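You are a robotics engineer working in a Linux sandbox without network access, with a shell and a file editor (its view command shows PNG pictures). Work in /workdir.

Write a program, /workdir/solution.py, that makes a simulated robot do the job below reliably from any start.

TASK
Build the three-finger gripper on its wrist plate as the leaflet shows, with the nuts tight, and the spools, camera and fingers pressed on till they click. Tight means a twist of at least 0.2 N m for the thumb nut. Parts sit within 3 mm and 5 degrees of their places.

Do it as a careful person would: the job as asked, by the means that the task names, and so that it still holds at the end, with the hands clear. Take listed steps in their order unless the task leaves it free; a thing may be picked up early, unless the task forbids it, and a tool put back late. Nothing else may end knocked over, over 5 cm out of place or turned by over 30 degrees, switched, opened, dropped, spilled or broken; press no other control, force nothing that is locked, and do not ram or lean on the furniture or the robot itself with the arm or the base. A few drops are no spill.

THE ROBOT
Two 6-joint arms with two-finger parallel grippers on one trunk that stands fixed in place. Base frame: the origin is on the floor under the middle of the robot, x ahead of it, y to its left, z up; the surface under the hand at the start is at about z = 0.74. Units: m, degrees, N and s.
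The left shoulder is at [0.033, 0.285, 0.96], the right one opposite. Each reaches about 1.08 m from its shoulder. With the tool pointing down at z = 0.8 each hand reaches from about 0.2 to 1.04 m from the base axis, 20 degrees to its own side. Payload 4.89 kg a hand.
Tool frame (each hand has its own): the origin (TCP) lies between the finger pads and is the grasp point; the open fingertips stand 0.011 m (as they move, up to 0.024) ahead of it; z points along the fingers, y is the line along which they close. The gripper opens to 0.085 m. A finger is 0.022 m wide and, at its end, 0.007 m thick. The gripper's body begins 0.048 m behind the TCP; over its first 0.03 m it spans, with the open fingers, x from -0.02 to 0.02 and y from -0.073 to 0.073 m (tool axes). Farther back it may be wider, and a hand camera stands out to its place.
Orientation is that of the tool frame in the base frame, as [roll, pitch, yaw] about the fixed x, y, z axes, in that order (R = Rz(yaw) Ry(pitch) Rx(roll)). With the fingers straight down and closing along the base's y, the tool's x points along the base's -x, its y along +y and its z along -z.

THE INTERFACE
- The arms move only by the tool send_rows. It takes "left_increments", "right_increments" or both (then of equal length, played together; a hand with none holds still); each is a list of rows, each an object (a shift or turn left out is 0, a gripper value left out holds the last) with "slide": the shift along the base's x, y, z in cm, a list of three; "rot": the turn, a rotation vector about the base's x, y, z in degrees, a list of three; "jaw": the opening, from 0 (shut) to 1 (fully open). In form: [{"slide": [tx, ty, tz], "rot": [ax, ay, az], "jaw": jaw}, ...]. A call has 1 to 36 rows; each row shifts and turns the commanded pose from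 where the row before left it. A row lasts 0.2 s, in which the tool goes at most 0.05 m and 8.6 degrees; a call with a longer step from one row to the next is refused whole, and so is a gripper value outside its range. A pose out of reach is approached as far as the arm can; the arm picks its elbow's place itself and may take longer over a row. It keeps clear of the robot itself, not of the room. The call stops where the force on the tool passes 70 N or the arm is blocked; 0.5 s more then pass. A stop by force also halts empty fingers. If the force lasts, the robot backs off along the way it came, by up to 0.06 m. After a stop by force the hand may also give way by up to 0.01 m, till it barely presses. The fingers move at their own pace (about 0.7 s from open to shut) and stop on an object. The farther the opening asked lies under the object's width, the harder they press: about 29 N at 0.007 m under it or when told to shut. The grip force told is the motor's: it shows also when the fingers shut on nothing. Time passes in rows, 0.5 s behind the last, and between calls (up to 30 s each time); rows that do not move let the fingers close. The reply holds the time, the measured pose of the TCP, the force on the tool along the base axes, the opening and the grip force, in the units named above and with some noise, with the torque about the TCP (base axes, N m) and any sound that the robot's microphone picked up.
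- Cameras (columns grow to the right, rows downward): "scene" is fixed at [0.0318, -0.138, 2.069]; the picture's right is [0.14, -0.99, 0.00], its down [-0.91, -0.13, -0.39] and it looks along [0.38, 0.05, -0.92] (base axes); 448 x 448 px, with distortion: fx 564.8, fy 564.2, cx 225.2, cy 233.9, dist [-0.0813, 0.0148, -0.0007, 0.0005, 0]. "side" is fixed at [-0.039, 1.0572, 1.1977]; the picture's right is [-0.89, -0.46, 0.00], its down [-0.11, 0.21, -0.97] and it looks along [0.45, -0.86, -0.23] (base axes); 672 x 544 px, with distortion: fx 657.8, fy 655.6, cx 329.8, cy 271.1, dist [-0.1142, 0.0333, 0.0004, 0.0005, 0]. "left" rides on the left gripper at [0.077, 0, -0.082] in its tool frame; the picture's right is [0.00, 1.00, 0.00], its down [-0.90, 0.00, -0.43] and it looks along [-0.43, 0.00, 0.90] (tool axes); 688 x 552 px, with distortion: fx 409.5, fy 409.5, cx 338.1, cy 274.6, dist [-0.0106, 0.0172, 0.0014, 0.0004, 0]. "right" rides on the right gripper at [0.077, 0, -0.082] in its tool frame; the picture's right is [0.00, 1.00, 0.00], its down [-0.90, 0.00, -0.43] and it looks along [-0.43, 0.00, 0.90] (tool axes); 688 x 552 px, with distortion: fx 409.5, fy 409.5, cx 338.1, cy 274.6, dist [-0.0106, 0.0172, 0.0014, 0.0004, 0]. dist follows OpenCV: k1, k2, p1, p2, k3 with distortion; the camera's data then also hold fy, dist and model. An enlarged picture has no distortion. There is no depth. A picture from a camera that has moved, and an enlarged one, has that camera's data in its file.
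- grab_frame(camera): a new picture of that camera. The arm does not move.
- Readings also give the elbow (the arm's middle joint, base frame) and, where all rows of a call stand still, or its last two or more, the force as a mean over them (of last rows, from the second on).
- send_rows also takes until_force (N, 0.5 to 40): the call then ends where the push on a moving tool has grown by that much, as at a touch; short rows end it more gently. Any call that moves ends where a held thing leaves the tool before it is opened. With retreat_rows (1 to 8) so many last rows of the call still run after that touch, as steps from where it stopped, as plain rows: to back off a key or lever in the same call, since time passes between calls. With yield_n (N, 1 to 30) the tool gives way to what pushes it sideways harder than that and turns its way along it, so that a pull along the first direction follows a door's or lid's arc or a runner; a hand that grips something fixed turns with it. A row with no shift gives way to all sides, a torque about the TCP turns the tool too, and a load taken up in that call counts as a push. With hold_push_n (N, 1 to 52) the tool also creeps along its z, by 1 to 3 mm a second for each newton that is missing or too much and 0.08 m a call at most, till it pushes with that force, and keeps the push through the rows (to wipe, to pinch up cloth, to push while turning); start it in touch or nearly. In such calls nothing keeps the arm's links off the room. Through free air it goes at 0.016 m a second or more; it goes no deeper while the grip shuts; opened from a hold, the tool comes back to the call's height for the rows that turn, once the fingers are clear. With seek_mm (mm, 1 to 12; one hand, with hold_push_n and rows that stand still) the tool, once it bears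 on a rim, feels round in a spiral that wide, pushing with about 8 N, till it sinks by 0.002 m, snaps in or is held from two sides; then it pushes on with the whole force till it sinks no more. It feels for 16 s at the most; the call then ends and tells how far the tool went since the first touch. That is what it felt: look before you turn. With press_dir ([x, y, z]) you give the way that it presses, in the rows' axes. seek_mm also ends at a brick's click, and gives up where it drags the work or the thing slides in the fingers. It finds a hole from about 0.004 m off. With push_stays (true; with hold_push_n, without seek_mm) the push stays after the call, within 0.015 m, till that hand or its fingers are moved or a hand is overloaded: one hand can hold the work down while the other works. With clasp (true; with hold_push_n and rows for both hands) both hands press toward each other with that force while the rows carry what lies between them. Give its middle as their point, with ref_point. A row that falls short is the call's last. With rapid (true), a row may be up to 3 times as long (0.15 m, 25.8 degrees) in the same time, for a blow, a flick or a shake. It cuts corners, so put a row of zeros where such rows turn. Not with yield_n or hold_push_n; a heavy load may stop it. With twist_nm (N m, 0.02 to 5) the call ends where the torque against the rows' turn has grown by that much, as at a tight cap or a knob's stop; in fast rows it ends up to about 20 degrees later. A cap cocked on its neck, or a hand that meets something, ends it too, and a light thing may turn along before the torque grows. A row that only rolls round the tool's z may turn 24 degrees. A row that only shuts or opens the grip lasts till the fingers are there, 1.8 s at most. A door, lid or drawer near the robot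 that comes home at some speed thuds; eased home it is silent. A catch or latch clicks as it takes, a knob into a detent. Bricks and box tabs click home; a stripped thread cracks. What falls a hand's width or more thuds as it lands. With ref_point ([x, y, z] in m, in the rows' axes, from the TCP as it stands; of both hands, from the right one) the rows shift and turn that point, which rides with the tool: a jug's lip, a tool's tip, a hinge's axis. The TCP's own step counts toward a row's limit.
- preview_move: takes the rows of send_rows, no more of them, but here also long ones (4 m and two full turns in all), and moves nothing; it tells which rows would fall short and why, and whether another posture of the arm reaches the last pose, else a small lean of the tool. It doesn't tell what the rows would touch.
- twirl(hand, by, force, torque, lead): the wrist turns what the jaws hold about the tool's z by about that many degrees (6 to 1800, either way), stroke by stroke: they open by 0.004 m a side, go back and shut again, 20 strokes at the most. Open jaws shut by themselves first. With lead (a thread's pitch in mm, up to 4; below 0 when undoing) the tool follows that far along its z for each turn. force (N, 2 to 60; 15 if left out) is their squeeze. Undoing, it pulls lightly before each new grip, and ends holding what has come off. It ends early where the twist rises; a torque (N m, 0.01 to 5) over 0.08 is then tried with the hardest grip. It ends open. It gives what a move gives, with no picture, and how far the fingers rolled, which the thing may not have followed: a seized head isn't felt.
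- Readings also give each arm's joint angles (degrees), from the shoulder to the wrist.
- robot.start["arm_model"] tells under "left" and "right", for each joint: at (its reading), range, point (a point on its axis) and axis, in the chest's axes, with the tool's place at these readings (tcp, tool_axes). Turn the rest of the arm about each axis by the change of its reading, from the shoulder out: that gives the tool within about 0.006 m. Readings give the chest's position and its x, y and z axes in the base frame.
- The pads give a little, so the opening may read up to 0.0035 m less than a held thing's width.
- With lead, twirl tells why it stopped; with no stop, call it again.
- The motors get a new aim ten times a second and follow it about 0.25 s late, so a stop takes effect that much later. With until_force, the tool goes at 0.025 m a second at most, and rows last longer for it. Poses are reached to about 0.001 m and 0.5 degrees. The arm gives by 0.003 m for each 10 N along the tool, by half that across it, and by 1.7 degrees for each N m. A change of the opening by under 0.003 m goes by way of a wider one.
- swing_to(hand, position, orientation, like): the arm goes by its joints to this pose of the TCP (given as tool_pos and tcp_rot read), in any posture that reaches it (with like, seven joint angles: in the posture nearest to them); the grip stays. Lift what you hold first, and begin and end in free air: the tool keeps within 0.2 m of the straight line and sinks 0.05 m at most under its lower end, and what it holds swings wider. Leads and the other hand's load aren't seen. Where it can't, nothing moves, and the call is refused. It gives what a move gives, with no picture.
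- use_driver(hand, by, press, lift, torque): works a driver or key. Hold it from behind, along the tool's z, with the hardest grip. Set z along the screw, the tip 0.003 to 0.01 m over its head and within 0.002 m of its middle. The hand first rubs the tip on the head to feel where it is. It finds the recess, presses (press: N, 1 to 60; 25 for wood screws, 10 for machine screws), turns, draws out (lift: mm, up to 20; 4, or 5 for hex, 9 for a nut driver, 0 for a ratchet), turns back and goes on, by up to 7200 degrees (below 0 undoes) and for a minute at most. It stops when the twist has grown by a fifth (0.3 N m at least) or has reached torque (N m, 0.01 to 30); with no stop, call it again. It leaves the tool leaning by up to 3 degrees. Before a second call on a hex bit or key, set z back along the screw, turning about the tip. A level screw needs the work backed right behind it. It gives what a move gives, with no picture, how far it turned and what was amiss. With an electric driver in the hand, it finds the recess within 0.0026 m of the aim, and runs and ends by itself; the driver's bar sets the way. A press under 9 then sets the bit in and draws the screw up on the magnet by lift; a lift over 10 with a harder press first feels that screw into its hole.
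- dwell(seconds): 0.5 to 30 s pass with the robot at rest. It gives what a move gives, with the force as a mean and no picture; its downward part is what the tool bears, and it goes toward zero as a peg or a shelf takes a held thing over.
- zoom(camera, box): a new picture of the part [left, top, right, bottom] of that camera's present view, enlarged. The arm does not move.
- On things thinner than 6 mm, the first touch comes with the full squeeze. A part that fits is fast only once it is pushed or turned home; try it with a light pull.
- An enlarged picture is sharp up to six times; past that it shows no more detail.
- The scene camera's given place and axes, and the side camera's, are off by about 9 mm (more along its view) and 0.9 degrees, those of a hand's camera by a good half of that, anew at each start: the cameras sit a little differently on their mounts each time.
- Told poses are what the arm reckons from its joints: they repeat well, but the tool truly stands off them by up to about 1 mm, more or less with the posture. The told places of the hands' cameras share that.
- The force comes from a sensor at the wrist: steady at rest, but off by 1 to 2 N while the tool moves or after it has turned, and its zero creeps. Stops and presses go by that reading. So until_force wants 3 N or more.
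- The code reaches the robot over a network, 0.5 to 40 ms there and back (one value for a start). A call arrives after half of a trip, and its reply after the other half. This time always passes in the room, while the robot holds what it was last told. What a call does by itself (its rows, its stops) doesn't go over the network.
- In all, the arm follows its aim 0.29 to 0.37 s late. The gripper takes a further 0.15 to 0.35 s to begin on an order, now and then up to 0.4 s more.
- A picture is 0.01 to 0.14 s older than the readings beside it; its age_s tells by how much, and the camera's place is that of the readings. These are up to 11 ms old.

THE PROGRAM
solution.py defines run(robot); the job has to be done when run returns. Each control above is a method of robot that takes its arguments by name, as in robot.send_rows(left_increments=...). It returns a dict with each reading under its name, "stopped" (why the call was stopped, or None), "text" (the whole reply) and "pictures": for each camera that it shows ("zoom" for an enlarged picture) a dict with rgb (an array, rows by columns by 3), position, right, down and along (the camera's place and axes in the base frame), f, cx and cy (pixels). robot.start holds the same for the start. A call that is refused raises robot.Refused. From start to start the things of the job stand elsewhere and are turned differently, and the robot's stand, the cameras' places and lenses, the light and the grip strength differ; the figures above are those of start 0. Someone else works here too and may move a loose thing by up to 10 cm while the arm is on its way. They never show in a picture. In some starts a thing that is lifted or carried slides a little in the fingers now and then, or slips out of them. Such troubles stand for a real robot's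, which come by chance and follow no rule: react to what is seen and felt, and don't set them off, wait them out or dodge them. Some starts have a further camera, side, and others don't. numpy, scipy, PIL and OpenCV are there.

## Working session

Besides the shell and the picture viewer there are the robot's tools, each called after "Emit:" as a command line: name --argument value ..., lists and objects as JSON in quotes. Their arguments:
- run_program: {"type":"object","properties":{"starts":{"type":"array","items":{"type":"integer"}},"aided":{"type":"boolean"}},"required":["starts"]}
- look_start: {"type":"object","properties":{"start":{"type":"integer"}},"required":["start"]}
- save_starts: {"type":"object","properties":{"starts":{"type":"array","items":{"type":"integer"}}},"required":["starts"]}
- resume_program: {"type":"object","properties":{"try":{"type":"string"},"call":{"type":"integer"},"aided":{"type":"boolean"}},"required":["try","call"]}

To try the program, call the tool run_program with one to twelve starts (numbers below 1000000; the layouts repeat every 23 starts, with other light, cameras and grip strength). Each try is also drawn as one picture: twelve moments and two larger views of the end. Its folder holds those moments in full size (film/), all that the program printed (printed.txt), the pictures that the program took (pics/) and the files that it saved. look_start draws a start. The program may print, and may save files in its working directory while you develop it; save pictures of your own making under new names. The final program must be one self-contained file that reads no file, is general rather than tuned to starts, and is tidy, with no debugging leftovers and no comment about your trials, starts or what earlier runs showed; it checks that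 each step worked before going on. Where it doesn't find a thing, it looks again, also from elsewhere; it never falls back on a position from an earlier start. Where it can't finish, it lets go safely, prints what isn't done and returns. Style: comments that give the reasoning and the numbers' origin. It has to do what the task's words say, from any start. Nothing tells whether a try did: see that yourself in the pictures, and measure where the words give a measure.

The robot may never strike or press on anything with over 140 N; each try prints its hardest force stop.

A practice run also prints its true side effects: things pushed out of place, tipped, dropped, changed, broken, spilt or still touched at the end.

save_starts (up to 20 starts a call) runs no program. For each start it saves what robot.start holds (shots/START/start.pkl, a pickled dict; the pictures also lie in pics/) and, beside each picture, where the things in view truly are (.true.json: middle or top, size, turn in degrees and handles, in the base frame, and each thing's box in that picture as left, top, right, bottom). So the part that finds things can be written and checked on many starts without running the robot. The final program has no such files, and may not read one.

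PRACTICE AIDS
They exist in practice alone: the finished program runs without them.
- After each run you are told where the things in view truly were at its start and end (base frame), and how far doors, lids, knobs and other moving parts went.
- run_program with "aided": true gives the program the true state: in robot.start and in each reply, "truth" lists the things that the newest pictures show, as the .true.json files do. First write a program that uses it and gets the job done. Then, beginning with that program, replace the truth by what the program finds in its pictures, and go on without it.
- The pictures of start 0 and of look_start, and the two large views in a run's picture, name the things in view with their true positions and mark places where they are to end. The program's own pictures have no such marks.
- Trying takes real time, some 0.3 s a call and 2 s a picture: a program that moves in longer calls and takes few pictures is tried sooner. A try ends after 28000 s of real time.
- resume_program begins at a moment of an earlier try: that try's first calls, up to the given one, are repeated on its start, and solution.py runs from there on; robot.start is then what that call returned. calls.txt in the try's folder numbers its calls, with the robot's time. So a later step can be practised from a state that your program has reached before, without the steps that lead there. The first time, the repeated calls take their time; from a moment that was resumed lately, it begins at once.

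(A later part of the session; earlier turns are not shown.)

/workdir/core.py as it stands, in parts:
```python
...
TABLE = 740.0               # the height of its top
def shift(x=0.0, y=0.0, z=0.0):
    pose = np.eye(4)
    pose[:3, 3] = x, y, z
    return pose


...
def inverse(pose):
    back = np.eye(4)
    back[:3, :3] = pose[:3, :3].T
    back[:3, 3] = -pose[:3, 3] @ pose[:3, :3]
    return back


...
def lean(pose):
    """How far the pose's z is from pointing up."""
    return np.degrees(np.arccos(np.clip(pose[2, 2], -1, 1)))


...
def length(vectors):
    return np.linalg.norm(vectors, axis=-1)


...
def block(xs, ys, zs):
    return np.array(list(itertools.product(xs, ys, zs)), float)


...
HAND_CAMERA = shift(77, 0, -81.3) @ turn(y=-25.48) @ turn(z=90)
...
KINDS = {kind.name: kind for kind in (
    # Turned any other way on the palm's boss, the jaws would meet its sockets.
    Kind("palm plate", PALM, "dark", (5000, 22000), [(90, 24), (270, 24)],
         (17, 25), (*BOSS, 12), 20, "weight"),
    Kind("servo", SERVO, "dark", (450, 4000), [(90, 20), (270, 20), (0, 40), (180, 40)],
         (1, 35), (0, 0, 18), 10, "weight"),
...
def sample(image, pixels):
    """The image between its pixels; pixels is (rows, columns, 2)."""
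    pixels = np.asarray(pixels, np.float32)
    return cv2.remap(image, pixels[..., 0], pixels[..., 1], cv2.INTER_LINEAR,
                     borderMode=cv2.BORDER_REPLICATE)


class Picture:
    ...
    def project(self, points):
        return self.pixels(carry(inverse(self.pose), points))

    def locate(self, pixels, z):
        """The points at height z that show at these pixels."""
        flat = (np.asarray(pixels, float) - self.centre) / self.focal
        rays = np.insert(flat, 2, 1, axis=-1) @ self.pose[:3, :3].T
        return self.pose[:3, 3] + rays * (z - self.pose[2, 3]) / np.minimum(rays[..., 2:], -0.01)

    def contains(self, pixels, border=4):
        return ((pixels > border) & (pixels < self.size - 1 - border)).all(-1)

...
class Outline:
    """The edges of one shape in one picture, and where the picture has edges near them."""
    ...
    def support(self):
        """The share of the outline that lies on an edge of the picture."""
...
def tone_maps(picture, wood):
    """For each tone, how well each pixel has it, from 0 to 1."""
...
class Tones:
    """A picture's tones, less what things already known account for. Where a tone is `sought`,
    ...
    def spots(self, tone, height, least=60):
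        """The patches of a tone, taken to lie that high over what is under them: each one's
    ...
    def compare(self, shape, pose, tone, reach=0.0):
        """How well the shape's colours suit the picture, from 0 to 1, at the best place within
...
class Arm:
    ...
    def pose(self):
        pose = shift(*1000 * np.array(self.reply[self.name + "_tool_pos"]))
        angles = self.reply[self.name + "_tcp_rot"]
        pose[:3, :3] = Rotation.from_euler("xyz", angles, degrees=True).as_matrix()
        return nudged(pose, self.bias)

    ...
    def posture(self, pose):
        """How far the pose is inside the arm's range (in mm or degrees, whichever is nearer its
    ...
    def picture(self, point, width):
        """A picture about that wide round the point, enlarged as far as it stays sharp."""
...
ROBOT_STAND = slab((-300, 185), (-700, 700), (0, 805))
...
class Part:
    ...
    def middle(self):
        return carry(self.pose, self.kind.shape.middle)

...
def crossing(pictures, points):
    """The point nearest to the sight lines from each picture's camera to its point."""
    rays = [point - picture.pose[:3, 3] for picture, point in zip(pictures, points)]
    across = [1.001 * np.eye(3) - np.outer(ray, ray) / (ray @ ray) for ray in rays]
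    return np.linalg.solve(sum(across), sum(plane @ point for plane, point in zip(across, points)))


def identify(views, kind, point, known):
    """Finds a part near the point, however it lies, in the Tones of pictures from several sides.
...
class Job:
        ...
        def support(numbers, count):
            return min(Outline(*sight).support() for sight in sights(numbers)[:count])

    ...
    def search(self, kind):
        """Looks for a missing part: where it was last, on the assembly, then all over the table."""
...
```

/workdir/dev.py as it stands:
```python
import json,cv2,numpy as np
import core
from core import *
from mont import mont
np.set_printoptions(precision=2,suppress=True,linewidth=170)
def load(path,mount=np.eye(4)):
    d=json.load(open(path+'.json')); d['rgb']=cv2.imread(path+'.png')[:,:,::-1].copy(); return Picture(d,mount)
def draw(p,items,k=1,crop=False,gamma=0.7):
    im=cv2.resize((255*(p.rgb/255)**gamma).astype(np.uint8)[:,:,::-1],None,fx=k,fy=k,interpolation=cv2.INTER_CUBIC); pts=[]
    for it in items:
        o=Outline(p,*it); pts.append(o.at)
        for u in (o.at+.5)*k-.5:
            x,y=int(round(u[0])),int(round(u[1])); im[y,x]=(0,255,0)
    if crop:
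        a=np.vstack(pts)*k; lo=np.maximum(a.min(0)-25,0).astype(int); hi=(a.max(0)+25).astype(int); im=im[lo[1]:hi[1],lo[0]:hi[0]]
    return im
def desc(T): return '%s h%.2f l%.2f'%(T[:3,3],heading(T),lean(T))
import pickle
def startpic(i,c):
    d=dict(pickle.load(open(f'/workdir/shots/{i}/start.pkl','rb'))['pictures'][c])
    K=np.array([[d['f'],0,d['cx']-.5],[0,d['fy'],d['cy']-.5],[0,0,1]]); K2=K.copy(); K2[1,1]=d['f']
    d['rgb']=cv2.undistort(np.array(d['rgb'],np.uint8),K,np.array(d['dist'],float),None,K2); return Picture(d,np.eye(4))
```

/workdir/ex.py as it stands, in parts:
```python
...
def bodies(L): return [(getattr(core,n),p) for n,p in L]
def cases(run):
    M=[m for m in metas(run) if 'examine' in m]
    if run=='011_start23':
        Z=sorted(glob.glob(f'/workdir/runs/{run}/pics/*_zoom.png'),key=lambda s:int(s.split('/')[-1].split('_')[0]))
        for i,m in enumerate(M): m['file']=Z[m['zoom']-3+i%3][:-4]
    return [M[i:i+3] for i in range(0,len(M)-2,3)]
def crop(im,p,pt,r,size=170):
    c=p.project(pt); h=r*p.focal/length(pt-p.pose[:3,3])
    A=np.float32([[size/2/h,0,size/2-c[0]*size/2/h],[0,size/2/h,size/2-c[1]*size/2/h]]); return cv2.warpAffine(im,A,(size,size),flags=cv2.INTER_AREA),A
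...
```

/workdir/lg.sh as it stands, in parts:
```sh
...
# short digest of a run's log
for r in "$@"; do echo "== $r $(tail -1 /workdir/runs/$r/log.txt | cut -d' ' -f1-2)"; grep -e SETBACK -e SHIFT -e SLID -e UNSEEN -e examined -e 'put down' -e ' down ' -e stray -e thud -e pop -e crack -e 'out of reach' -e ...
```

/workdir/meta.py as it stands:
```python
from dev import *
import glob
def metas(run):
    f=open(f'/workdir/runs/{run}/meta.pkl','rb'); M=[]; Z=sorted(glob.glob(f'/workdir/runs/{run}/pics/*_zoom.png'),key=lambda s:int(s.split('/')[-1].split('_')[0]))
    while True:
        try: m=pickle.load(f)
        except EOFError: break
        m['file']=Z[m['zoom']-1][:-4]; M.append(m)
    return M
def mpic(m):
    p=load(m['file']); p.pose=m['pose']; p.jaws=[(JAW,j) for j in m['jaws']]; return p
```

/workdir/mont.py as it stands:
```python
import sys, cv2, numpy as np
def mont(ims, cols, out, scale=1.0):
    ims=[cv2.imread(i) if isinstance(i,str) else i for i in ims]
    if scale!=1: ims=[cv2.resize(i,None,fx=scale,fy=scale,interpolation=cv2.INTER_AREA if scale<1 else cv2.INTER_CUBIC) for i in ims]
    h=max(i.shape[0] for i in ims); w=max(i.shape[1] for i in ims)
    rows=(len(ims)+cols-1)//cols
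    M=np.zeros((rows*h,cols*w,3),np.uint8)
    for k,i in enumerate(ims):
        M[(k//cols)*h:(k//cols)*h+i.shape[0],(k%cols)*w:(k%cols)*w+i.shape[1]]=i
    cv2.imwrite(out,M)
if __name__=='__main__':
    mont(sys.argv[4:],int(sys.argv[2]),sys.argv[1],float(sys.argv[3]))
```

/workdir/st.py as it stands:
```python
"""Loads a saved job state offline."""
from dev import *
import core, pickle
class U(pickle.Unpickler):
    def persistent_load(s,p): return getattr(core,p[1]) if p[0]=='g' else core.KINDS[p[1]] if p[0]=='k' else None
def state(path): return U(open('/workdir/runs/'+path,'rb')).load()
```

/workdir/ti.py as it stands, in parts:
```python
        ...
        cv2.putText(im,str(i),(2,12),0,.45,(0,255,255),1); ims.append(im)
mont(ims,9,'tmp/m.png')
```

```bash
cd /workdir && cat ex.py && cat > tv.py <<'EOF'
"""tv.py: crops round true places in the search and examine pictures, with the sought tone."""
from ex import *
CASES=[('015_start2',91,420,(335,-118,752)),('015_start2',2224,2420,(422,-36,761)),('015_start4',38,120,(235,-147,750)),('015_start4',1505,1700,(345,-113,754)),('015_start8',38,120,(423,82,750)),('015_start10',157,330,(352,-88,749)),('015_start11',1282,1480,(299,164,749))]
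ims=[]
for run,a,b,pt in CASES:
    M=[m for m in metas(run) if a<=m['call']<=b and ('search' in m or 'examine' in m)]; row=[]; pt=np.array(pt,float)
    E=[m for m in M if 'examine' in m and length((m['examine'][1]-pt)[:2])<45][:3]
    S=[]
    for m in M:
        if 'search' in m and len(S)<5-len(E):
            p=mpic(m)
            if p.contains(p.project(pt),10): S.append(m)
    for m in S+E:
        n,_,w=m.get('search') or m['examine']; k=KINDS[n]; p=mpic(m); T=Tones(p,w,bodies(m['known']),k.side_tone)
        im,A=crop(draw(p,[]),p,pt,45,140); cv2.putText(im,'%s %d%s'%(run[9:],m['call'],'E'*('examine' in m)),(2,12),0,.45,(0,255,255),1)
        t=np.dstack([T.maps[k.side_tone]*255,(T.floor>TABLE)*90,T.maps['any']*140]).astype(np.uint8)
        row+=[im,crop(t,p,pt,45,140)[0]]
    ims+=row+[np.zeros((140,140,3),np.uint8)]*(10-len(row))
mont(ims,10,'tmp/m.png')
EOF
python3 tv.py
```

```text
from meta import *
import sys,time
def bodies(L): return [(getattr(core,n),p) for n,p in L]
def cases(run):
    M=[m for m in metas(run) if 'examine' in m]
    if run=='011_start23':
        Z=sorted(glob.glob(f'/workdir/runs/{run}/pics/*_zoom.png'),key=lambda s:int(s.split('/')[-1].split('_')[0]))
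        for i,m in enumerate(M): m['file']=Z[m['zoom']-3+i%3][:-4]
    return [M[i:i+3] for i in range(0,len(M)-2,3)]
def crop(im,p,pt,r,size=170):
    c=p.project(pt); h=r*p.focal/length(pt-p.pose[:3,3])
    A=np.float32([[size/2/h,0,size/2-c[0]*size/2/h],[0,size/2/h,size/2-c[1]*size/2/h]]); return cv2.warpAffine(im,A,(size,size),flags=cv2.INTER_AREA),A
if __name__=='__main__':
    ims=[]
    for c in cases(sys.argv[1]):
        for m in c:
            p=mpic(m); n,pt,w=m['examine']; ims.append(crop(draw(p,[]),p,pt,KINDS[n].shape.radius+14,130)[0])
    mont(ims,9,'tmp/m.jpg')
```

View /workdir/tmp/m.png

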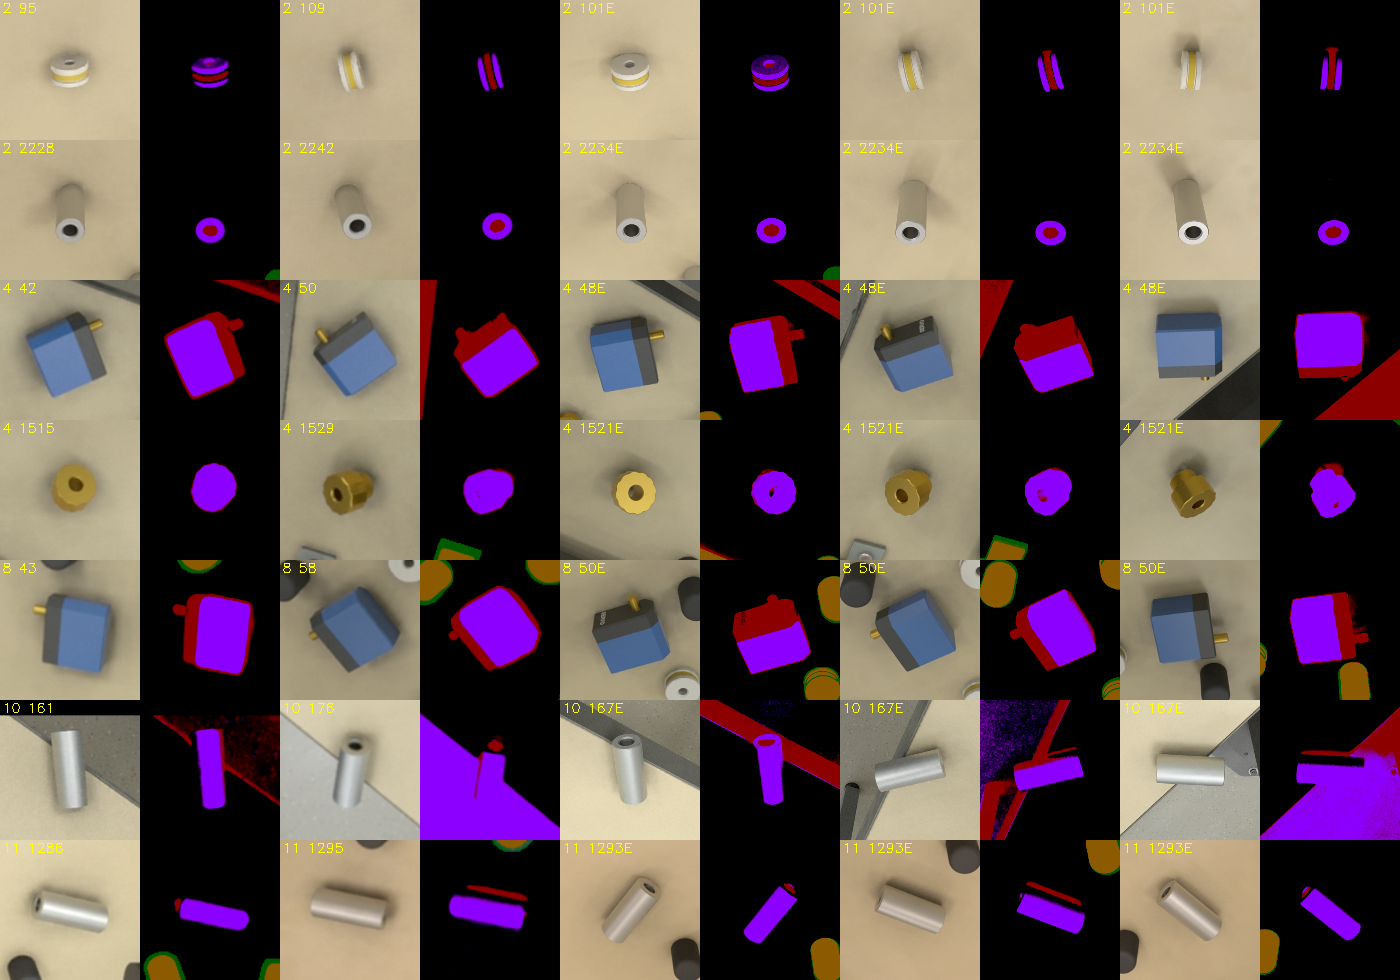

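```bash
cd /workdir && cat > mk.py <<'EOF'
"""Collects the distinct examine cases of all runs into tmp/cases.pkl."""
from ex import *
import re
out=[]
for run in ['011_start23','013_start1','013_start3','013_start7']+['015_start%d'%i for i in (0,2,4,5,8,10,11,12)]:
    L={int(l.split()[0][1:]):l for l in open(f'runs/{run}/log.txt') if 'examined' in l}; seen=[]
    for c in cases(run):
        n,pt,w=c[0]['examine']; s=float(re.search(r'examined .*?\] (\S+)',L[c[0]['call']])[1])
        if sum(n==n2 and length((pt-p2)[:2])<18 and (s>1)==(s2>1) for n2,p2,s2 in seen)>=1: continue
        seen.append((n,pt,s)); out.append(dict(run=run,call=c[0]['call'],name=n,pt=pt,wood=w,old=s,metas=c))
pickle.dump(out,open('tmp/cases.pkl','wb'))
import collections; print(len(out),collections.Counter((c['name'],c['old']>1) for c in out))
EOF
python3 mk.py; cat > td.py <<'EOF'
from ex import *
C=pickle.load(open('tmp/cases.pkl','rb'))
def views(c):
    k=KINDS[c['name']]; known=bodies(c['metas'][0]['known']); return [Tones(mpic(m),c['wood'],known,k.side_tone) for m in c['metas']],k,known
if __name__=='__main__':
  for run,call in [(2,101),(2,2234),(4,48),(4,1521),(8,50),(10,167),(11,1293)]:
    c=[c for c in C if c['run']=='015_start%d'%run and c['call']==call][0]; V,k,known=views(c); t=time.time()
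    s,p=identify(V,k,c['pt'],known); print(run,call,k.name,c['pt'].round(),'%.2f'%s,p.middle.round(1),lean(p.pose).round(),np.array([Outline(v.picture,*p.body,known).support() for v in V]),np.array([v.compare(*p.body,k.side_tone)[0] for v in V]),'%.0fs'%(time.time()-t))
    pts=[min(v.spots(k.side_tone,12,30),key=lambda s:length(s[0]-c['pt']))[0] for v in V]; x=crossing([v.picture for v in V],pts)
    print('    crossing',x.round(1),[ (length(v.picture.project(x)-v.picture.project(q))*length(x-v.picture.pose[:3,3])/v.picture.focal).round(1) for v,q in zip(V,pts)])
EOF
python3 td.py | sed -e 's/np.float64//g'
```

```text
385 Counter({('pillar', False): 72, ('finger', False): 63, ('palm plate', False): 63, ('spool', False): 42, ('thumb nut', False): 30, ('thumb', False): 24, ('thumb nut', True): 14, ('finger', True): 13, ('spool', True): 11, ('thumb', True): 11, ('servo', False): 10, ('pillar', True): 9, ('palm plate', True): 9, ('camera', True): 6, ('servo', True): 5, ('finger tip', False): 2, ('finger tip', True): 1})
2 101 spool [ 333. -119.  752.] 1.21 [ 335.5 -118.1  752.8] 89.0 [0.86 0.75 0.82] [0.66 0.77 0.72] 5s
    crossing [ 331.7 -119.9  758.1] [(2.1), (1.4), (1.5)]
2 2234 pillar [440. -24. 752.] 1.63 [422.7 -35.6 761. ] 0.0 [0.91 0.63 0.89] [0.91 0.9  0.92] 5s
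    crossing [422.7 -35.7 781.6] [(0.2), (0.4), (0.3)]
4 48 servo [ 241. -152.  752.] 1.75 [ 235.1 -146.4  750. ] 90.0 [0.76 0.93 0.95] [0.94 0.94 0.81] 89s
    crossing [ 242.7 -154.1  754.2] [(1.4), (1.2), (0.3)]
4 1521 thumb nut [ 343. -112.  752.] 1.51 [ 345.2 -112.2  753.9] 35.0 [0.66 0.85 0.8 ] [0.94 0.95 0.96] 6s
    crossing [ 343.6 -112.   756.2] [(1.1), (0.6), (0.9)]
8 50 servo [427.  89. 752.] 1.92 [423.   81.3 750. ] 90.0 [0.94 0.83 0.98] [0.96 0.94 0.93] 90s
    crossing [428.8  89.7 752.7] [(2.7), (2.1), (2.2)]
10 167 pillar [351. -88. 752.] 1.32 [351.6 -88.4 749. ] 90.0 [0.85 0.74 0.82] [0.81 0.78 0.64] 5s
    crossing [340.5 -82.5 772. ] [(14.1), (9.2), (12.5)]
11 1293 pillar [299. 166. 752.] 1.37 [299.6 164.2 749. ] 90.0 [0.85 0.71 0.86] [0.76 0.78 0.76] 5s
    crossing [299.2 163.9 753.8] [(0.7), (0.8), (0.8)]
```

```bash
cd /workdir && cat > td2.py <<'EOF'
from td import *
from st import state
for run,call in [(2,101),(2,2234),(4,1521),(10,167),(11,1293)]:
    c=[c for c in C if c['run']=='015_start%d'%run and c['call']==call][0]; k=KINDS[c['name']]
    j=state(c['run']+'/state_032.pkl')
    known=bodies(c['metas'][0]['known'])+[ROBOT_STAND]+j.bench.clutter; V=[Tones(mpic(m),c['wood'],known,k.side_tone) for m in c['metas']]
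    s,p=identify(V,k,c['pt'],known); print(run,call,k.name,c['old'],'%.2f'%s,[(v.floor>TABLE).mean().round(2) for v in V])
EOF
python3 td2.py | sed -e 's/np.float64//g'; grep -h examined runs/015_start2/log.txt | head -3;  diff <(head -c 60000 runs/015_start2/solution.py) <(head -c 60000 core.py) | head
```

```text
2 101 spool 0.0 0.00 [(0.01), (0.0), (0.87)]
2 2234 pillar 0.0 0.00 [(0.03), (0.05), (0.72)]
4 1521 thumb nut 0.33 0.33 [(0.13), (0.13), (0.95)]
10 167 pillar 0.1 0.10 [(0.01), (0.0), (0.82)]
11 1293 pillar 0.24 0.24 [(0.02), (0.83), (0.03)]
[48 94]   examined servo [709.85 108.11 752.  ] 1.54 [726.37 115.7  740.62] 0.15
[101 227]   examined spool [ 333.41 -119.17  752.  ] 0.00 [ 350.88 -116.25  731.38] 0.00
[107 242]   examined spool [ 483.08 -229.3   806.01] 0.00 [ 491.41 -252.57  755.83] 0.00
```

```bash
cd /workdir && cat > lr.sh <<'EOF'
#!/bin/bash
# lr.sh RUN FROM TO: log lines of these calls
awk -v a=$2 -v b=$3 '{c=substr($1,2)+0; if (c>=a && c<=b) print}' /workdir/runs/$1/log.txt | sed -e 's/  */ /g' -e 's/\[ /[/g' -e 's/ \]/]/g' -e 's/^\[\([0-9]*\) [0-9]*\]/\1/' -e 's/\(\.[0-9]\)[0-9]/\1/g' -e 's/; the commanded pose.*//' -e 's/> send_rows//' | cut -c1-${W:-170}
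EOF
chmod +x lr.sh; ./lr.sh 015_start5 112 135; echo ...; ./lr.sh 015_start5 310 690 | grep -e SETBACK -e SHIFT -e snap -e "examined.*\] 1\." -e "put down" -e ' push ' -e seen | tail -32
```

```text
112 examined spool [638.6 -68.3 752.] 1.4 [638.9 -67.7 740.] 0.0
112 spool right [623.6 81.0 740.] merit width 24 yaw 30.0 tilt 0.0 
114 at hover: off [-0.5 -0.6 0.] open 11 
119 in hand [-0.0 0.5 0.0 0. 0.0 0.] [-0.0 0.5 0.1 0. 0.1 0.] [0.9 0.9] 
119 host [0.0 0.1 0.] 0.9
121  ['heard: snap']
121 touch [0.1 -0.0 0.1] [-0.1 -0.3 0.2]
124 seen [-0.0 0.0 0.2] [-0.0 0.2 0.] 0.9
124 spool right [638.9 -67.7 740.] merit width 24 yaw 27.5 tilt 0.0 
126 at hover: off [-0.0 0.0 0.] open 11 
131 in hand [-0.0 0. 0.2 0.0 0.0 0.] [-0.2 -0.0 0.4 0.0 0.1 0.] [0.8 0.8] 
131 host [0.0 0.3 0.] 0.8
133 touch [0.1 -0.3 -0.3] [0.1 -0.1 0.0]
134 push [0.1 -0.2 -0.5] [0.1 -0.1 0.0]
...
310 examined spool [415.7 -145.5 752.] 1.2 [416.6 -144.9 740.] 0.0
321 push [-0.7 0.2 -2.8] [-0.1 -0.0 -0.4]
325 SETBACK it has slid too far between the fingers [565.9 -219.0 841.4]
325 put down at [451.9 -75.1 740.] lean 0.0 tilt 2.1
339 examined spool [452.0 -75.6 752.] 1.2 [452.8 -75.3 739.6] 1.2
350 push [0.3 0.5 -0.7] [-0.3 0.3 -0.2]
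356 push [0.3 0.7 -0.4] [-0.2 0.1 0.3]
362 push [0.4 0.1 -0.7] [0.2 -0.2 -0.1]
363 SETBACK it does not go into its place [564.8 -218.8 822.0]
363 put down at [416.9 -110.1 740.] lean 0.0 tilt 0.5
488  ['heard: snap']
491 seen [-0.5 0.1 0.4] [0.1 0.0 -0.] 0.9
595 SETBACK it is nowhere to be seen [383.9 -648.2 999.8]
603 examined spool [417.2 -110.9 752.] 1.3 [417.2 -110.7 740.] 0.0
613 push [-0.1 0.4 -0.3] [-0.2 0.0 -0.0]
619 push [0.1 0.2 -0.3] [-0.2 0.1 -0.0]
625 push [0.4 0.3 -0.5] [-0.2 0.0 -0.1]
626 SETBACK it does not go into its place [566.4 -280.8 822.3]
626 put down at [416.9 -145.1 740.] lean 0.0 tilt 0.4
640 examined spool [415.8 -145.8 752.] 1.3 [416.6 -145.7 739.5] 0.8
650 push [-0.1 0.2 -0.4] [0.3 -0.0 0.1]
656 push [0.4 0.5 -0.0] [0.3 0.0 0.0]
662 push [0.3 0.1 -0.0] [-0.1 -0.0 0.1]
663 SETBACK it does not go into its place [566.9 -281.1 821.5]
663 put down at [416.9 -145.1 740.] lean 0.0 tilt 0.2
677 examined spool [412.2 -143.7 752.] 1.2 [412.5 -143.3 740.] 0.0
688 push [0.4 -0.7 -3.5] [0.3 -0.0 0.1]
```

```bash
cd /workdir && ./lr.sh 015_start5 677 697; grep -h -c "" runs/015_start5/log.txt; ls start0/pics tmp | head -70 | tr '\n' ' '; cat > tw.py <<'EOF'
from td import *
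ims=[]
for c in C:
    if c['name']=='spool' and c['old']>1 and (c['run'],c['call']) in [('015_start5',112),('015_start5',161),('015_start8',1075),('015_start10',114),('015_start0',114),('015_start12',185)] or (c['run'],c['call'])==('015_start2',101):
        V,k,known=views(c); s,p=identify(V,k,c['pt'],known)
        for v in V:
            im=crop(draw(v.picture,[],gamma=1),v.picture,p.middle,16,200)[0]; cv2.putText(im,'%s %d'%(c['run'][9:],c['call']),(2,12),0,.45,(0,0,255),1); ims.append(im)
mont(ims,6,'tmp/m.png')
EOF
python3 tw.py
```

```text
677 examined spool [412.2 -143.7 752.] 1.2 [412.5 -143.3 740.] 0.0
677 spool right [412.5 -143.3 740.] merit width 24 yaw 82.2 tilt 0.0 
679 at hover: off [0.1 0.4 0.] open 11 
684 in hand [0.4 0.0 0.0 0.0 0.2 0.] [0.5 0.0 -0.0 -0.0 1.8 0.] [0.8 0.9] 
684 host [0.2 0.3 0.] 0.9
686 touch [0.1 0.9 7.6] [0.2 0.0 0.2]
687  ['the right tool went since the first touch: [0.006, -0.009, -0.021]']
687 seek [0.7 -0.8 -2.1] [0.4 -0.0 0.1]
688 push [0.4 -0.7 -3.5] [0.3 -0.0 0.1]
692 seen [0.4 -0.2 0.1] [-0.1 0.0 0.] 0.9
692 pillar right [649.5 0.5 740.] merit width 18 yaw 30.0 tilt 0.0 
694 at hover: off [-0.5 0.4 0.] open 11 
521
start0/pics: 000_left.json 000_left.png 000_right.json 000_right.png 000_scene.json 000_scene.png 000_side.json 000_side.png  tmp: a.png b.png b2.py b3.pkl bench0.pkl bench11.pkl bench12.pkl bench2.pkl bench5.pkl bench9.pkl blue.py cal.pkl cases.pkl m.jpg m.png p.py src_v1 
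```

View /workdir/tmp/m.png

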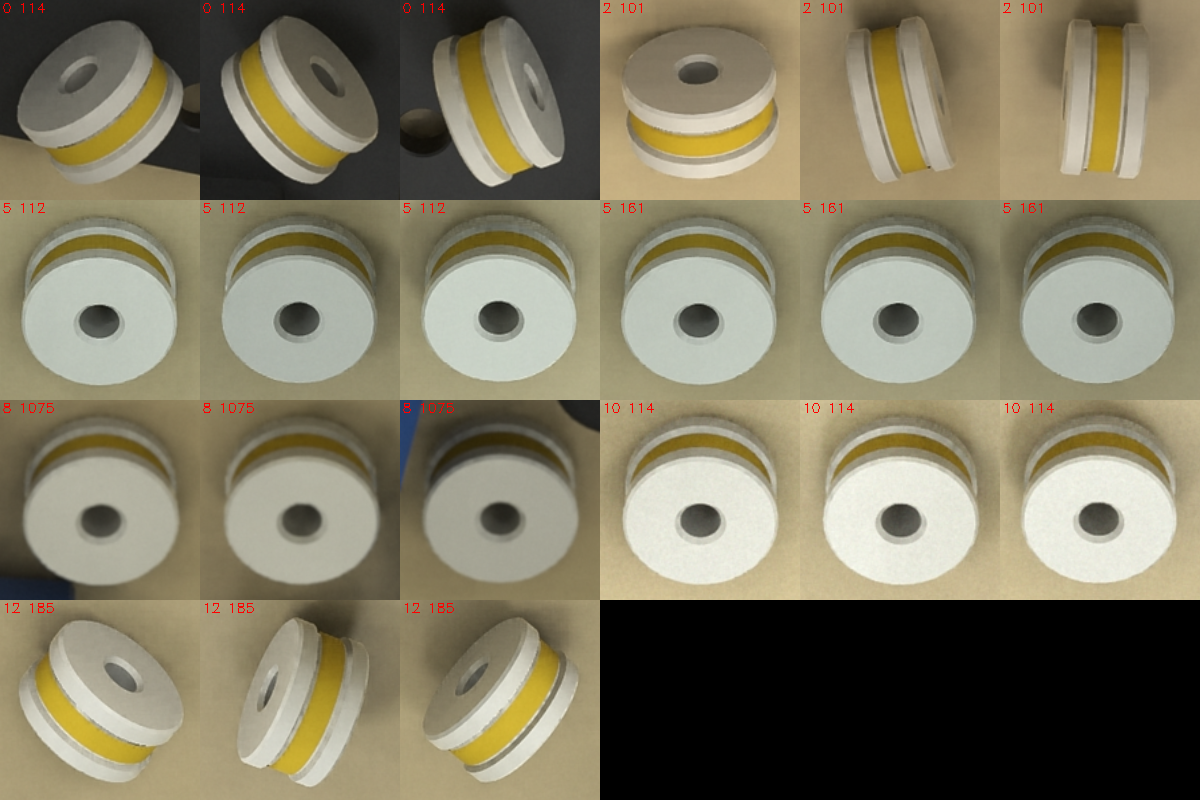

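```bash
cd /workdir && cat > tw.py <<'EOF'
from td import *
ims=[]
for c in C:
    if (c['run'],c['call']) in [('015_start0',206),('015_start11',1293),('015_start12',341),('015_start2',101),('015_start12',185)]:
        V,k,known=views(c); s,p=identify(V,k,c['pt'],known)
        v=min(V,key=lambda v:abs((v.picture.pose[:3,3]-p.middle)@p.pose[:3,2]))
        e=v.picture.pose[:3,3]-p.middle; a=p.pose[:3,2]; b=np.cross(a,e); b/=length(b)
        g=p.middle+np.arange(-25,25,.08)[None,:,None]*a+np.arange(-14,14,.08)[:,None,None]*b
        ims.append(sample(v.picture.rgb,v.picture.project(g)).astype(np.uint8)[:,:,::-1].copy()); print(np.degrees(np.arcsin(e@a/length(e))))
mont(ims,2,'tmp/m.png')
EOF
python3 tw.py; ./lr.sh 015_start5 1287 1326;  ./lr.sh 015_start12 538 548
```

```text
-0.49857764817516986
-4.136363744530353
14.241012672297588
-15.579541192124662
-3.015273275311319
1287 examined thumb [345.7 -536.3 752.] 1.5 [385.6 -516.7 745.4] 79.3
1287 thumb right [385.6 -516.7 745.4] merit width 24 yaw 26.3 tilt 0.6 SHIFT
1289 stray support 0.8
1289 at hover: off [0.0 0.2 0.] open 11 UNSEEN
1293 put down at [631.5 -552.7 754.3] lean 90.0 tilt 9.8
1295 in hand [0.1 0.0 0.1 0.1 0.5 0.0] [0.1 0.0 0.0 0.1 0.5 0.0] [0.9 0.9] 
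1297 down [0.1 -0.0 -0.5] [-0.1 0.2 0.1]
1299 thumb right [631.5 -552.7 754.3] merit width 24 yaw -29.6 tilt 30.0 SHIFT
1301 stray support 0.3
1301 at hover: off [0.1 -0.5 0.] open 11 UNSEEN
1305 put down at [595.1 -531.9 740.] lean 0.0 tilt 59.7
1307 in hand [-1.8 0.7 -0.2 0.0 -0.0 0.1] [2.5 0.6 -2.2 0.0 14.4 0.0] [0.3 0.5] SLID
1309 down [0.3 0.4 6.] [-0.0 -0.1 -0.1]
1311 thumb right [595.1 -531.9 740.] merit width 24 yaw -30.0 tilt 0.0 
1313 at hover: off [0. 0. 0.] open 11 UNSEEN
1318 SETBACK the fingers did not close on it [592.1 -530.4 867.5]
1326 examined thumb [572.8 -518.6 752.] 0.8 [611.2 -541.4 754.3] 90.0
538 examined thumb [667.9 -421.2 752.] 1.4 [645.4 -458.0 752.] 90.0
538 thumb right [645.4 -458.0 752.] merit width 14.4 yaw -115.7 tilt 30.0 SHIFT
540 stray support 0.8
540 at hover: off [-0.1 -0.0 0.] open 11.0 UNSEEN
544 put down at [745.1 -363.5 740.] lean 0.0 tilt 60.5
546 in hand [-0.5 0.2 0.6 -0.3 -0.5 0.5] [-0.6 0.1 0.7 -0.2 -0.6 0.6] [0.8 0.8] 
548  ['the right wrist leant on something, up to 58 N', 'hardest press of base, trunk or arm so far: 50 N', 'stopped in row 26 (right hand): the arm was blocked (hand on 
548 SETBACK stopped in row 26 (right hand): the arm was blocked (hand on something outside)
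548 put down at [738.7 -363.5 740.] lean 0.0 tilt 60.9
```

View /workdir/tmp/m.png

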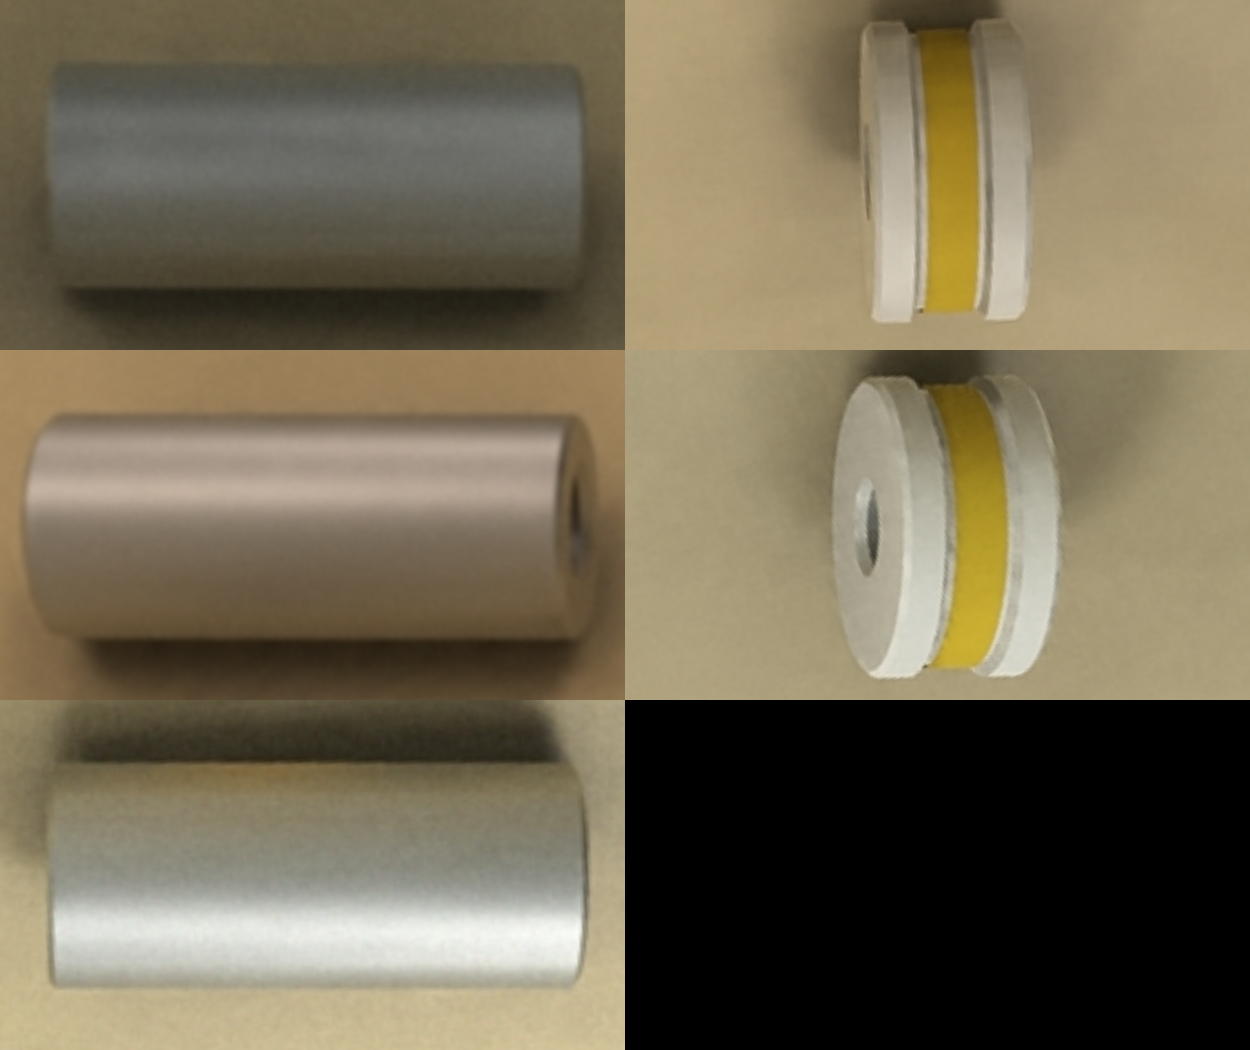

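```bash
cd /workdir && cat > tw.py <<'EOF'
from td import *
from st import state
j=state('015_start12/state_032.pkl'); m=[m for m in metas('015_start12') if m['call']==546][0]
tool=shift(z=-55)@m['pose']@inverse(j.right.mount)@inverse(HAND_CAMERA)
print(tool[:3,3],j.right.posture(tool)[1].round()[:4],j.bench.plate[:3,3],[(c.corners.min(0),c.corners.max(0)) for c,_ in j.bench.clutter], j.bench.leaflet[:3,3])
import glob
M=[m for m in metas('015_start5') if 'search' in m and m['pose'][1,3]<-560]
ims=[]
for m in M:
    p=mpic(m); c=p.locate(p.size/2,TABLE)
    if p.pose[1,2]<-0.25 and all(length(c-o)>120 for o,_ in ims): ims.append((c,draw(p,[]))); print(m['call'],p.pose[:3,3].round(),c.round())
mont([cv2.resize(i,None,fx=.7,fy=.7) for _,i in ims[:2]]+[cv2.resize(cv2.imread('start0/pics/000_side.png'),(482,386))],3,'tmp/m.png')
EOF
python3 tw.py; grep '^\[548' runs/015_start12/log.txt | grep SETBACK | cut -c 130-
```

```text
[ 749.3  -377.62  774.28] [[ 835. -571.  892.]
 [ 777. -549.  970.]
 [ 733. -668.  970.]
 [ 652. -638. 1018.]] [706.96 -50.4  740.  ] [(array([706.96, 339.6 , 740.  ]), array([816.96, 439.6 , 815.  ])), (array([ 786.96, -690.4 ,  740.  ]), array([ 876.96, -590.4 ,  815.  ]))] [ 917.57 -163.11  740.  ]
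he measured one [ 752.9  -378.72  776.88]
```

View /workdir/tmp/m.png

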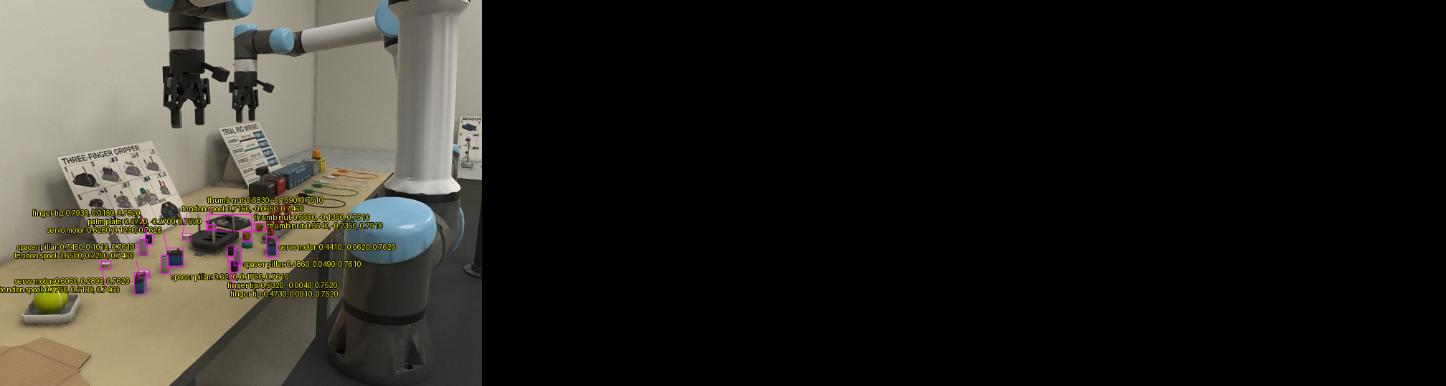

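```bash
cd /workdir && W=110 ./lr.sh 015_start0 206 262 | grep -e SHIFT -e "put down" -e "stray"; W=110 ./lr.sh 015_start4 1407 1505 | grep -e SHIFT -e "put down" -e "stopped" -e SETB -e "in hand"; grep -h -B4 "slipped out" runs/015_start11/log.txt runs/013_start[17]/log.txt | grep -e merit -e "stopped in" | sed -e 's/  */ /g' | cut -c1-75; cat > tw.py <<'EOF'
from td import *
from st import state
for run in ('015_start12','015_start4','015_start8'):
    j=state(run+'/state_032.pkl'); P=j.bench.plate[:3,3]
    p=mpic(metas(run)[0]); xs=np.arange(300,480,10); px=p.project(P+block(xs,[330],[0])); ok=p.contains(px)
    print([(x,round(float(v),1)) for x,v in zip(xs[ok].tolist(),sample(tone_maps(p,j.left.wood)['any'],px[None])[0][ok])][3:])
    p=mpic(metas(run)[1]); xs=np.arange(-300,-260,4); px=p.project(P+block(xs,[330],[0])); ok=p.contains(px)
    print([(x,round(float(v),1)) for x,v in zip(xs[ok].tolist(),sample(tone_maps(p,j.left.wood)['any'],px[None])[0][ok])])
EOF
python3 tw.py
```

```text
206 pillar left [749.5 239.1 749.5] merit width 18 yaw 8.3 tilt 0.1 SHIFT
208 stray support 0.8
212 put down at [690.7 124.6 749.] lean 90.0 tilt 0.2
218 pillar left [690.7 124.6 749.] merit width 18 yaw -0.3 tilt 30.0 SHIFT
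220 stray support 0.8
224 put down at [693.6 135.0 749.] lean 90.0 tilt 29.6
230 pillar left [693.6 135.0 749.] merit width 18 yaw -30.1 tilt 0.1 SHIFT
232 stray support 0.5
236 put down at [693.5 114.0 749.] lean 90.0 tilt 0.2
242 pillar left [693.5 114.0 749.] merit width 18 yaw -149.9 tilt 30.0 SHIFT
244 stray support 0.8
248 put down at [711.7 124.5 740.] lean 0.0 tilt 60.1
1407 thumb nut right [511.9 -424.1 748.2] merit width 25.5 yaw -45.0 tilt 35.0 SHIFT
1413 put down at [527.1 -449.6 740.] lean 0.0 tilt 29.9
1414  ['stopped in row 8 (right hand): the held thing left the tool
1414 SETBACK it slipped out of the fingers [525.1 -443.8 828.9]
1424 thumb nut right [541.4 -409.2 748.2] merit width 25.5 yaw -93.0 tilt 35.9 SHIFT
1430 put down at [527.1 -379.6 740.] lean 0.0 tilt 30.0
1432 in hand [0.0 0.2 0.6 0.2 -0.0 0.] [-0.0 0.2 0.8 0.1 -1.0 0.] [0.8 0.8] 
1442  ['stopped in row 17 (right hand): the held thing left the tool
1442 SETBACK it slipped out of the fingers [518.9 -130.8 872.9]
1452 thumb nut right [617.6 -242.7 762.] merit width 25.5 yaw -98.5 tilt 60.0 SHIFT
1458 put down at [516.1 -309.6 752.8] lean 90.0 tilt 30.2
1460 in hand [0.0 -0.1 0.1 -0.1 -0.2 0.] [-0.3 -0.1 0.8 -0.1 -2.0 0.] [0.7 0.8] 
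1464 thumb nut right [516.1 -309.6 752.8] merit width 25.5 yaw -0.1 tilt 0.1 SHIFT
1470 put down at [516.1 -344.6 752.8] lean 90.0 tilt 0.0
1472 in hand [0.0 0.1 0.0 -0. -0.1 0.] [0.0 0.1 0.1 0. -0.0 0.] [0.8 0.8] 
1476 thumb nut right [516.1 -344.6 752.8] merit width 25.5 yaw -0.1 tilt 50.0 SHIFT
1482 put down at [527.1 -344.6 740.] lean 0.0 tilt 40.1
1484 in hand [0.2 -1.4 -0.1 0.1 -0.4 0.] [2.2 -1.1 -2.5 0.1 0.1 0.] [0.8 0.7] 
1495 in hand [0.0 0.1 0.0 -0.0 0. 0.] [0. 0.1 0.1 -0.0 0.0 0.] [0.8 0.8] 
1505  ['stopped in row 10 (right hand): the held thing left the tool
1505 SETBACK it slipped out of the fingers [429.4 -43.3 876.5]
[3354 9095] palm plate right [ 531.25 -466.4 740. ] merit width 24 yaw 96.3
[3360 9106] > send_rows ['stopped in row 7 (right hand): the held thing lef
[3369 9126] palm plate right [ 529.24 -476.09 740. ] merit width 24 yaw 96.
[3375 9167] > send_rows ['stopped in row 10 (right hand): the held thing le
[166 468] thumb nut right [ 604.76 -523.71 740. ] merit width 25.50 yaw -30
[172 481] > send_rows ['stopped in row 12 (right hand): the held thing left
[116 207] pillar right [633.74 186.64 740. ] merit width 18 yaw 45.00 tilt 
[122 219] > send_rows ['stopped in row 14 (right hand): the held thing left
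[209 728] thumb nut right [ 434.81 -408.81 740. ] merit width 25.50 yaw -0.
[215 739] > send_rows ['stopped in row 7 (right hand): the held thing left 
[(330, 0.0), (340, 0.0), (350, 0.0), (360, 0.0), (370, 0.0), (380, 0.0), (390, 0.0), (400, 0.0), (410, 0.0), (420, 0.0), (430, 0.0), (440, 0.6), (450, 1.0), (460, 1.0), (470, 1.0)]
[]
[(330, 0.0), (340, 0.0), (350, 0.0), (360, 0.0), (370, 0.0), (380, 0.0), (390, 0.0), (400, 0.0), (410, 0.0), (420, 0.0), (430, 0.0), (440, 0.2), (450, 1.0), (460, 1.0), (470, 1.0)]
[(-264, 1.0)]
[(330, 0.0), (340, 0.0), (350, 0.0), (360, 0.0), (370, 0.0), (380, 0.0), (390, 0.0), (400, 0.0), (410, 0.0), (420, 0.0), (430, 0.0), (440, 0.2), (450, 1.0), (460, 0.9), (470, 1.0)]
[]
```

```bash
cd /workdir && W=110 ./lr.sh 015_start4 3400 3420 | grep -e merit -e DROP; cat > tw.py <<'EOF'
from td import *
ims=[]
for m in metas('015_start4'):
    if 'search' in m and 3415<m['call']<3468:
        p=mpic(m); T=Tones(p,m['search'][2]); T2=Tones(p,m['search'][2],bodies(m['known']),'teal')
        sp=T.spots('teal',12,40); print(m['call'],[(s[0][:2].round().tolist(),round(s[1]),round(s[2])) for s in sp[:1]],[(s[0][:2].round().tolist(),round(s[1]),round(s[2])) for s in T2.spots('teal',12,40)]) if sp else 0
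        for s in T2.spots('teal',12,40): ims.append(crop(draw(p,[]),p,s[0],150,300)[0])
if ims: mont(ims[:4],4,'tmp/m.png')
EOF
python3 tw.py
```

```text
3409 camera right [391.2 186.7 740.] merit width 31 yaw 45.0 tilt 0.0 
3415 DROP camera [390.8 186.9 859.3] 75.7
3434 [([748.0, 91.0], 17, 798)] []
3451 [([856.0, -93.0], 15, 296)] []
3453 [([682.0, -211.0], 10, 163)] []
3455 [([747.0, -48.0], 14, 391)] []
```

```bash
cd /workdir && python3 mont.py tmp/m.png 3 0.66 runs/015_start4/ov_3420_*.jpg runs/015_start4/ov_3422_*.jpg runs/015_start4/ov_3424_*.jpg runs/015_start4/ov_3434_*.jpg runs/015_start4/film/11_*.png runs/015_start0/ov_504_*.jpg
```

```text
(no output)
```

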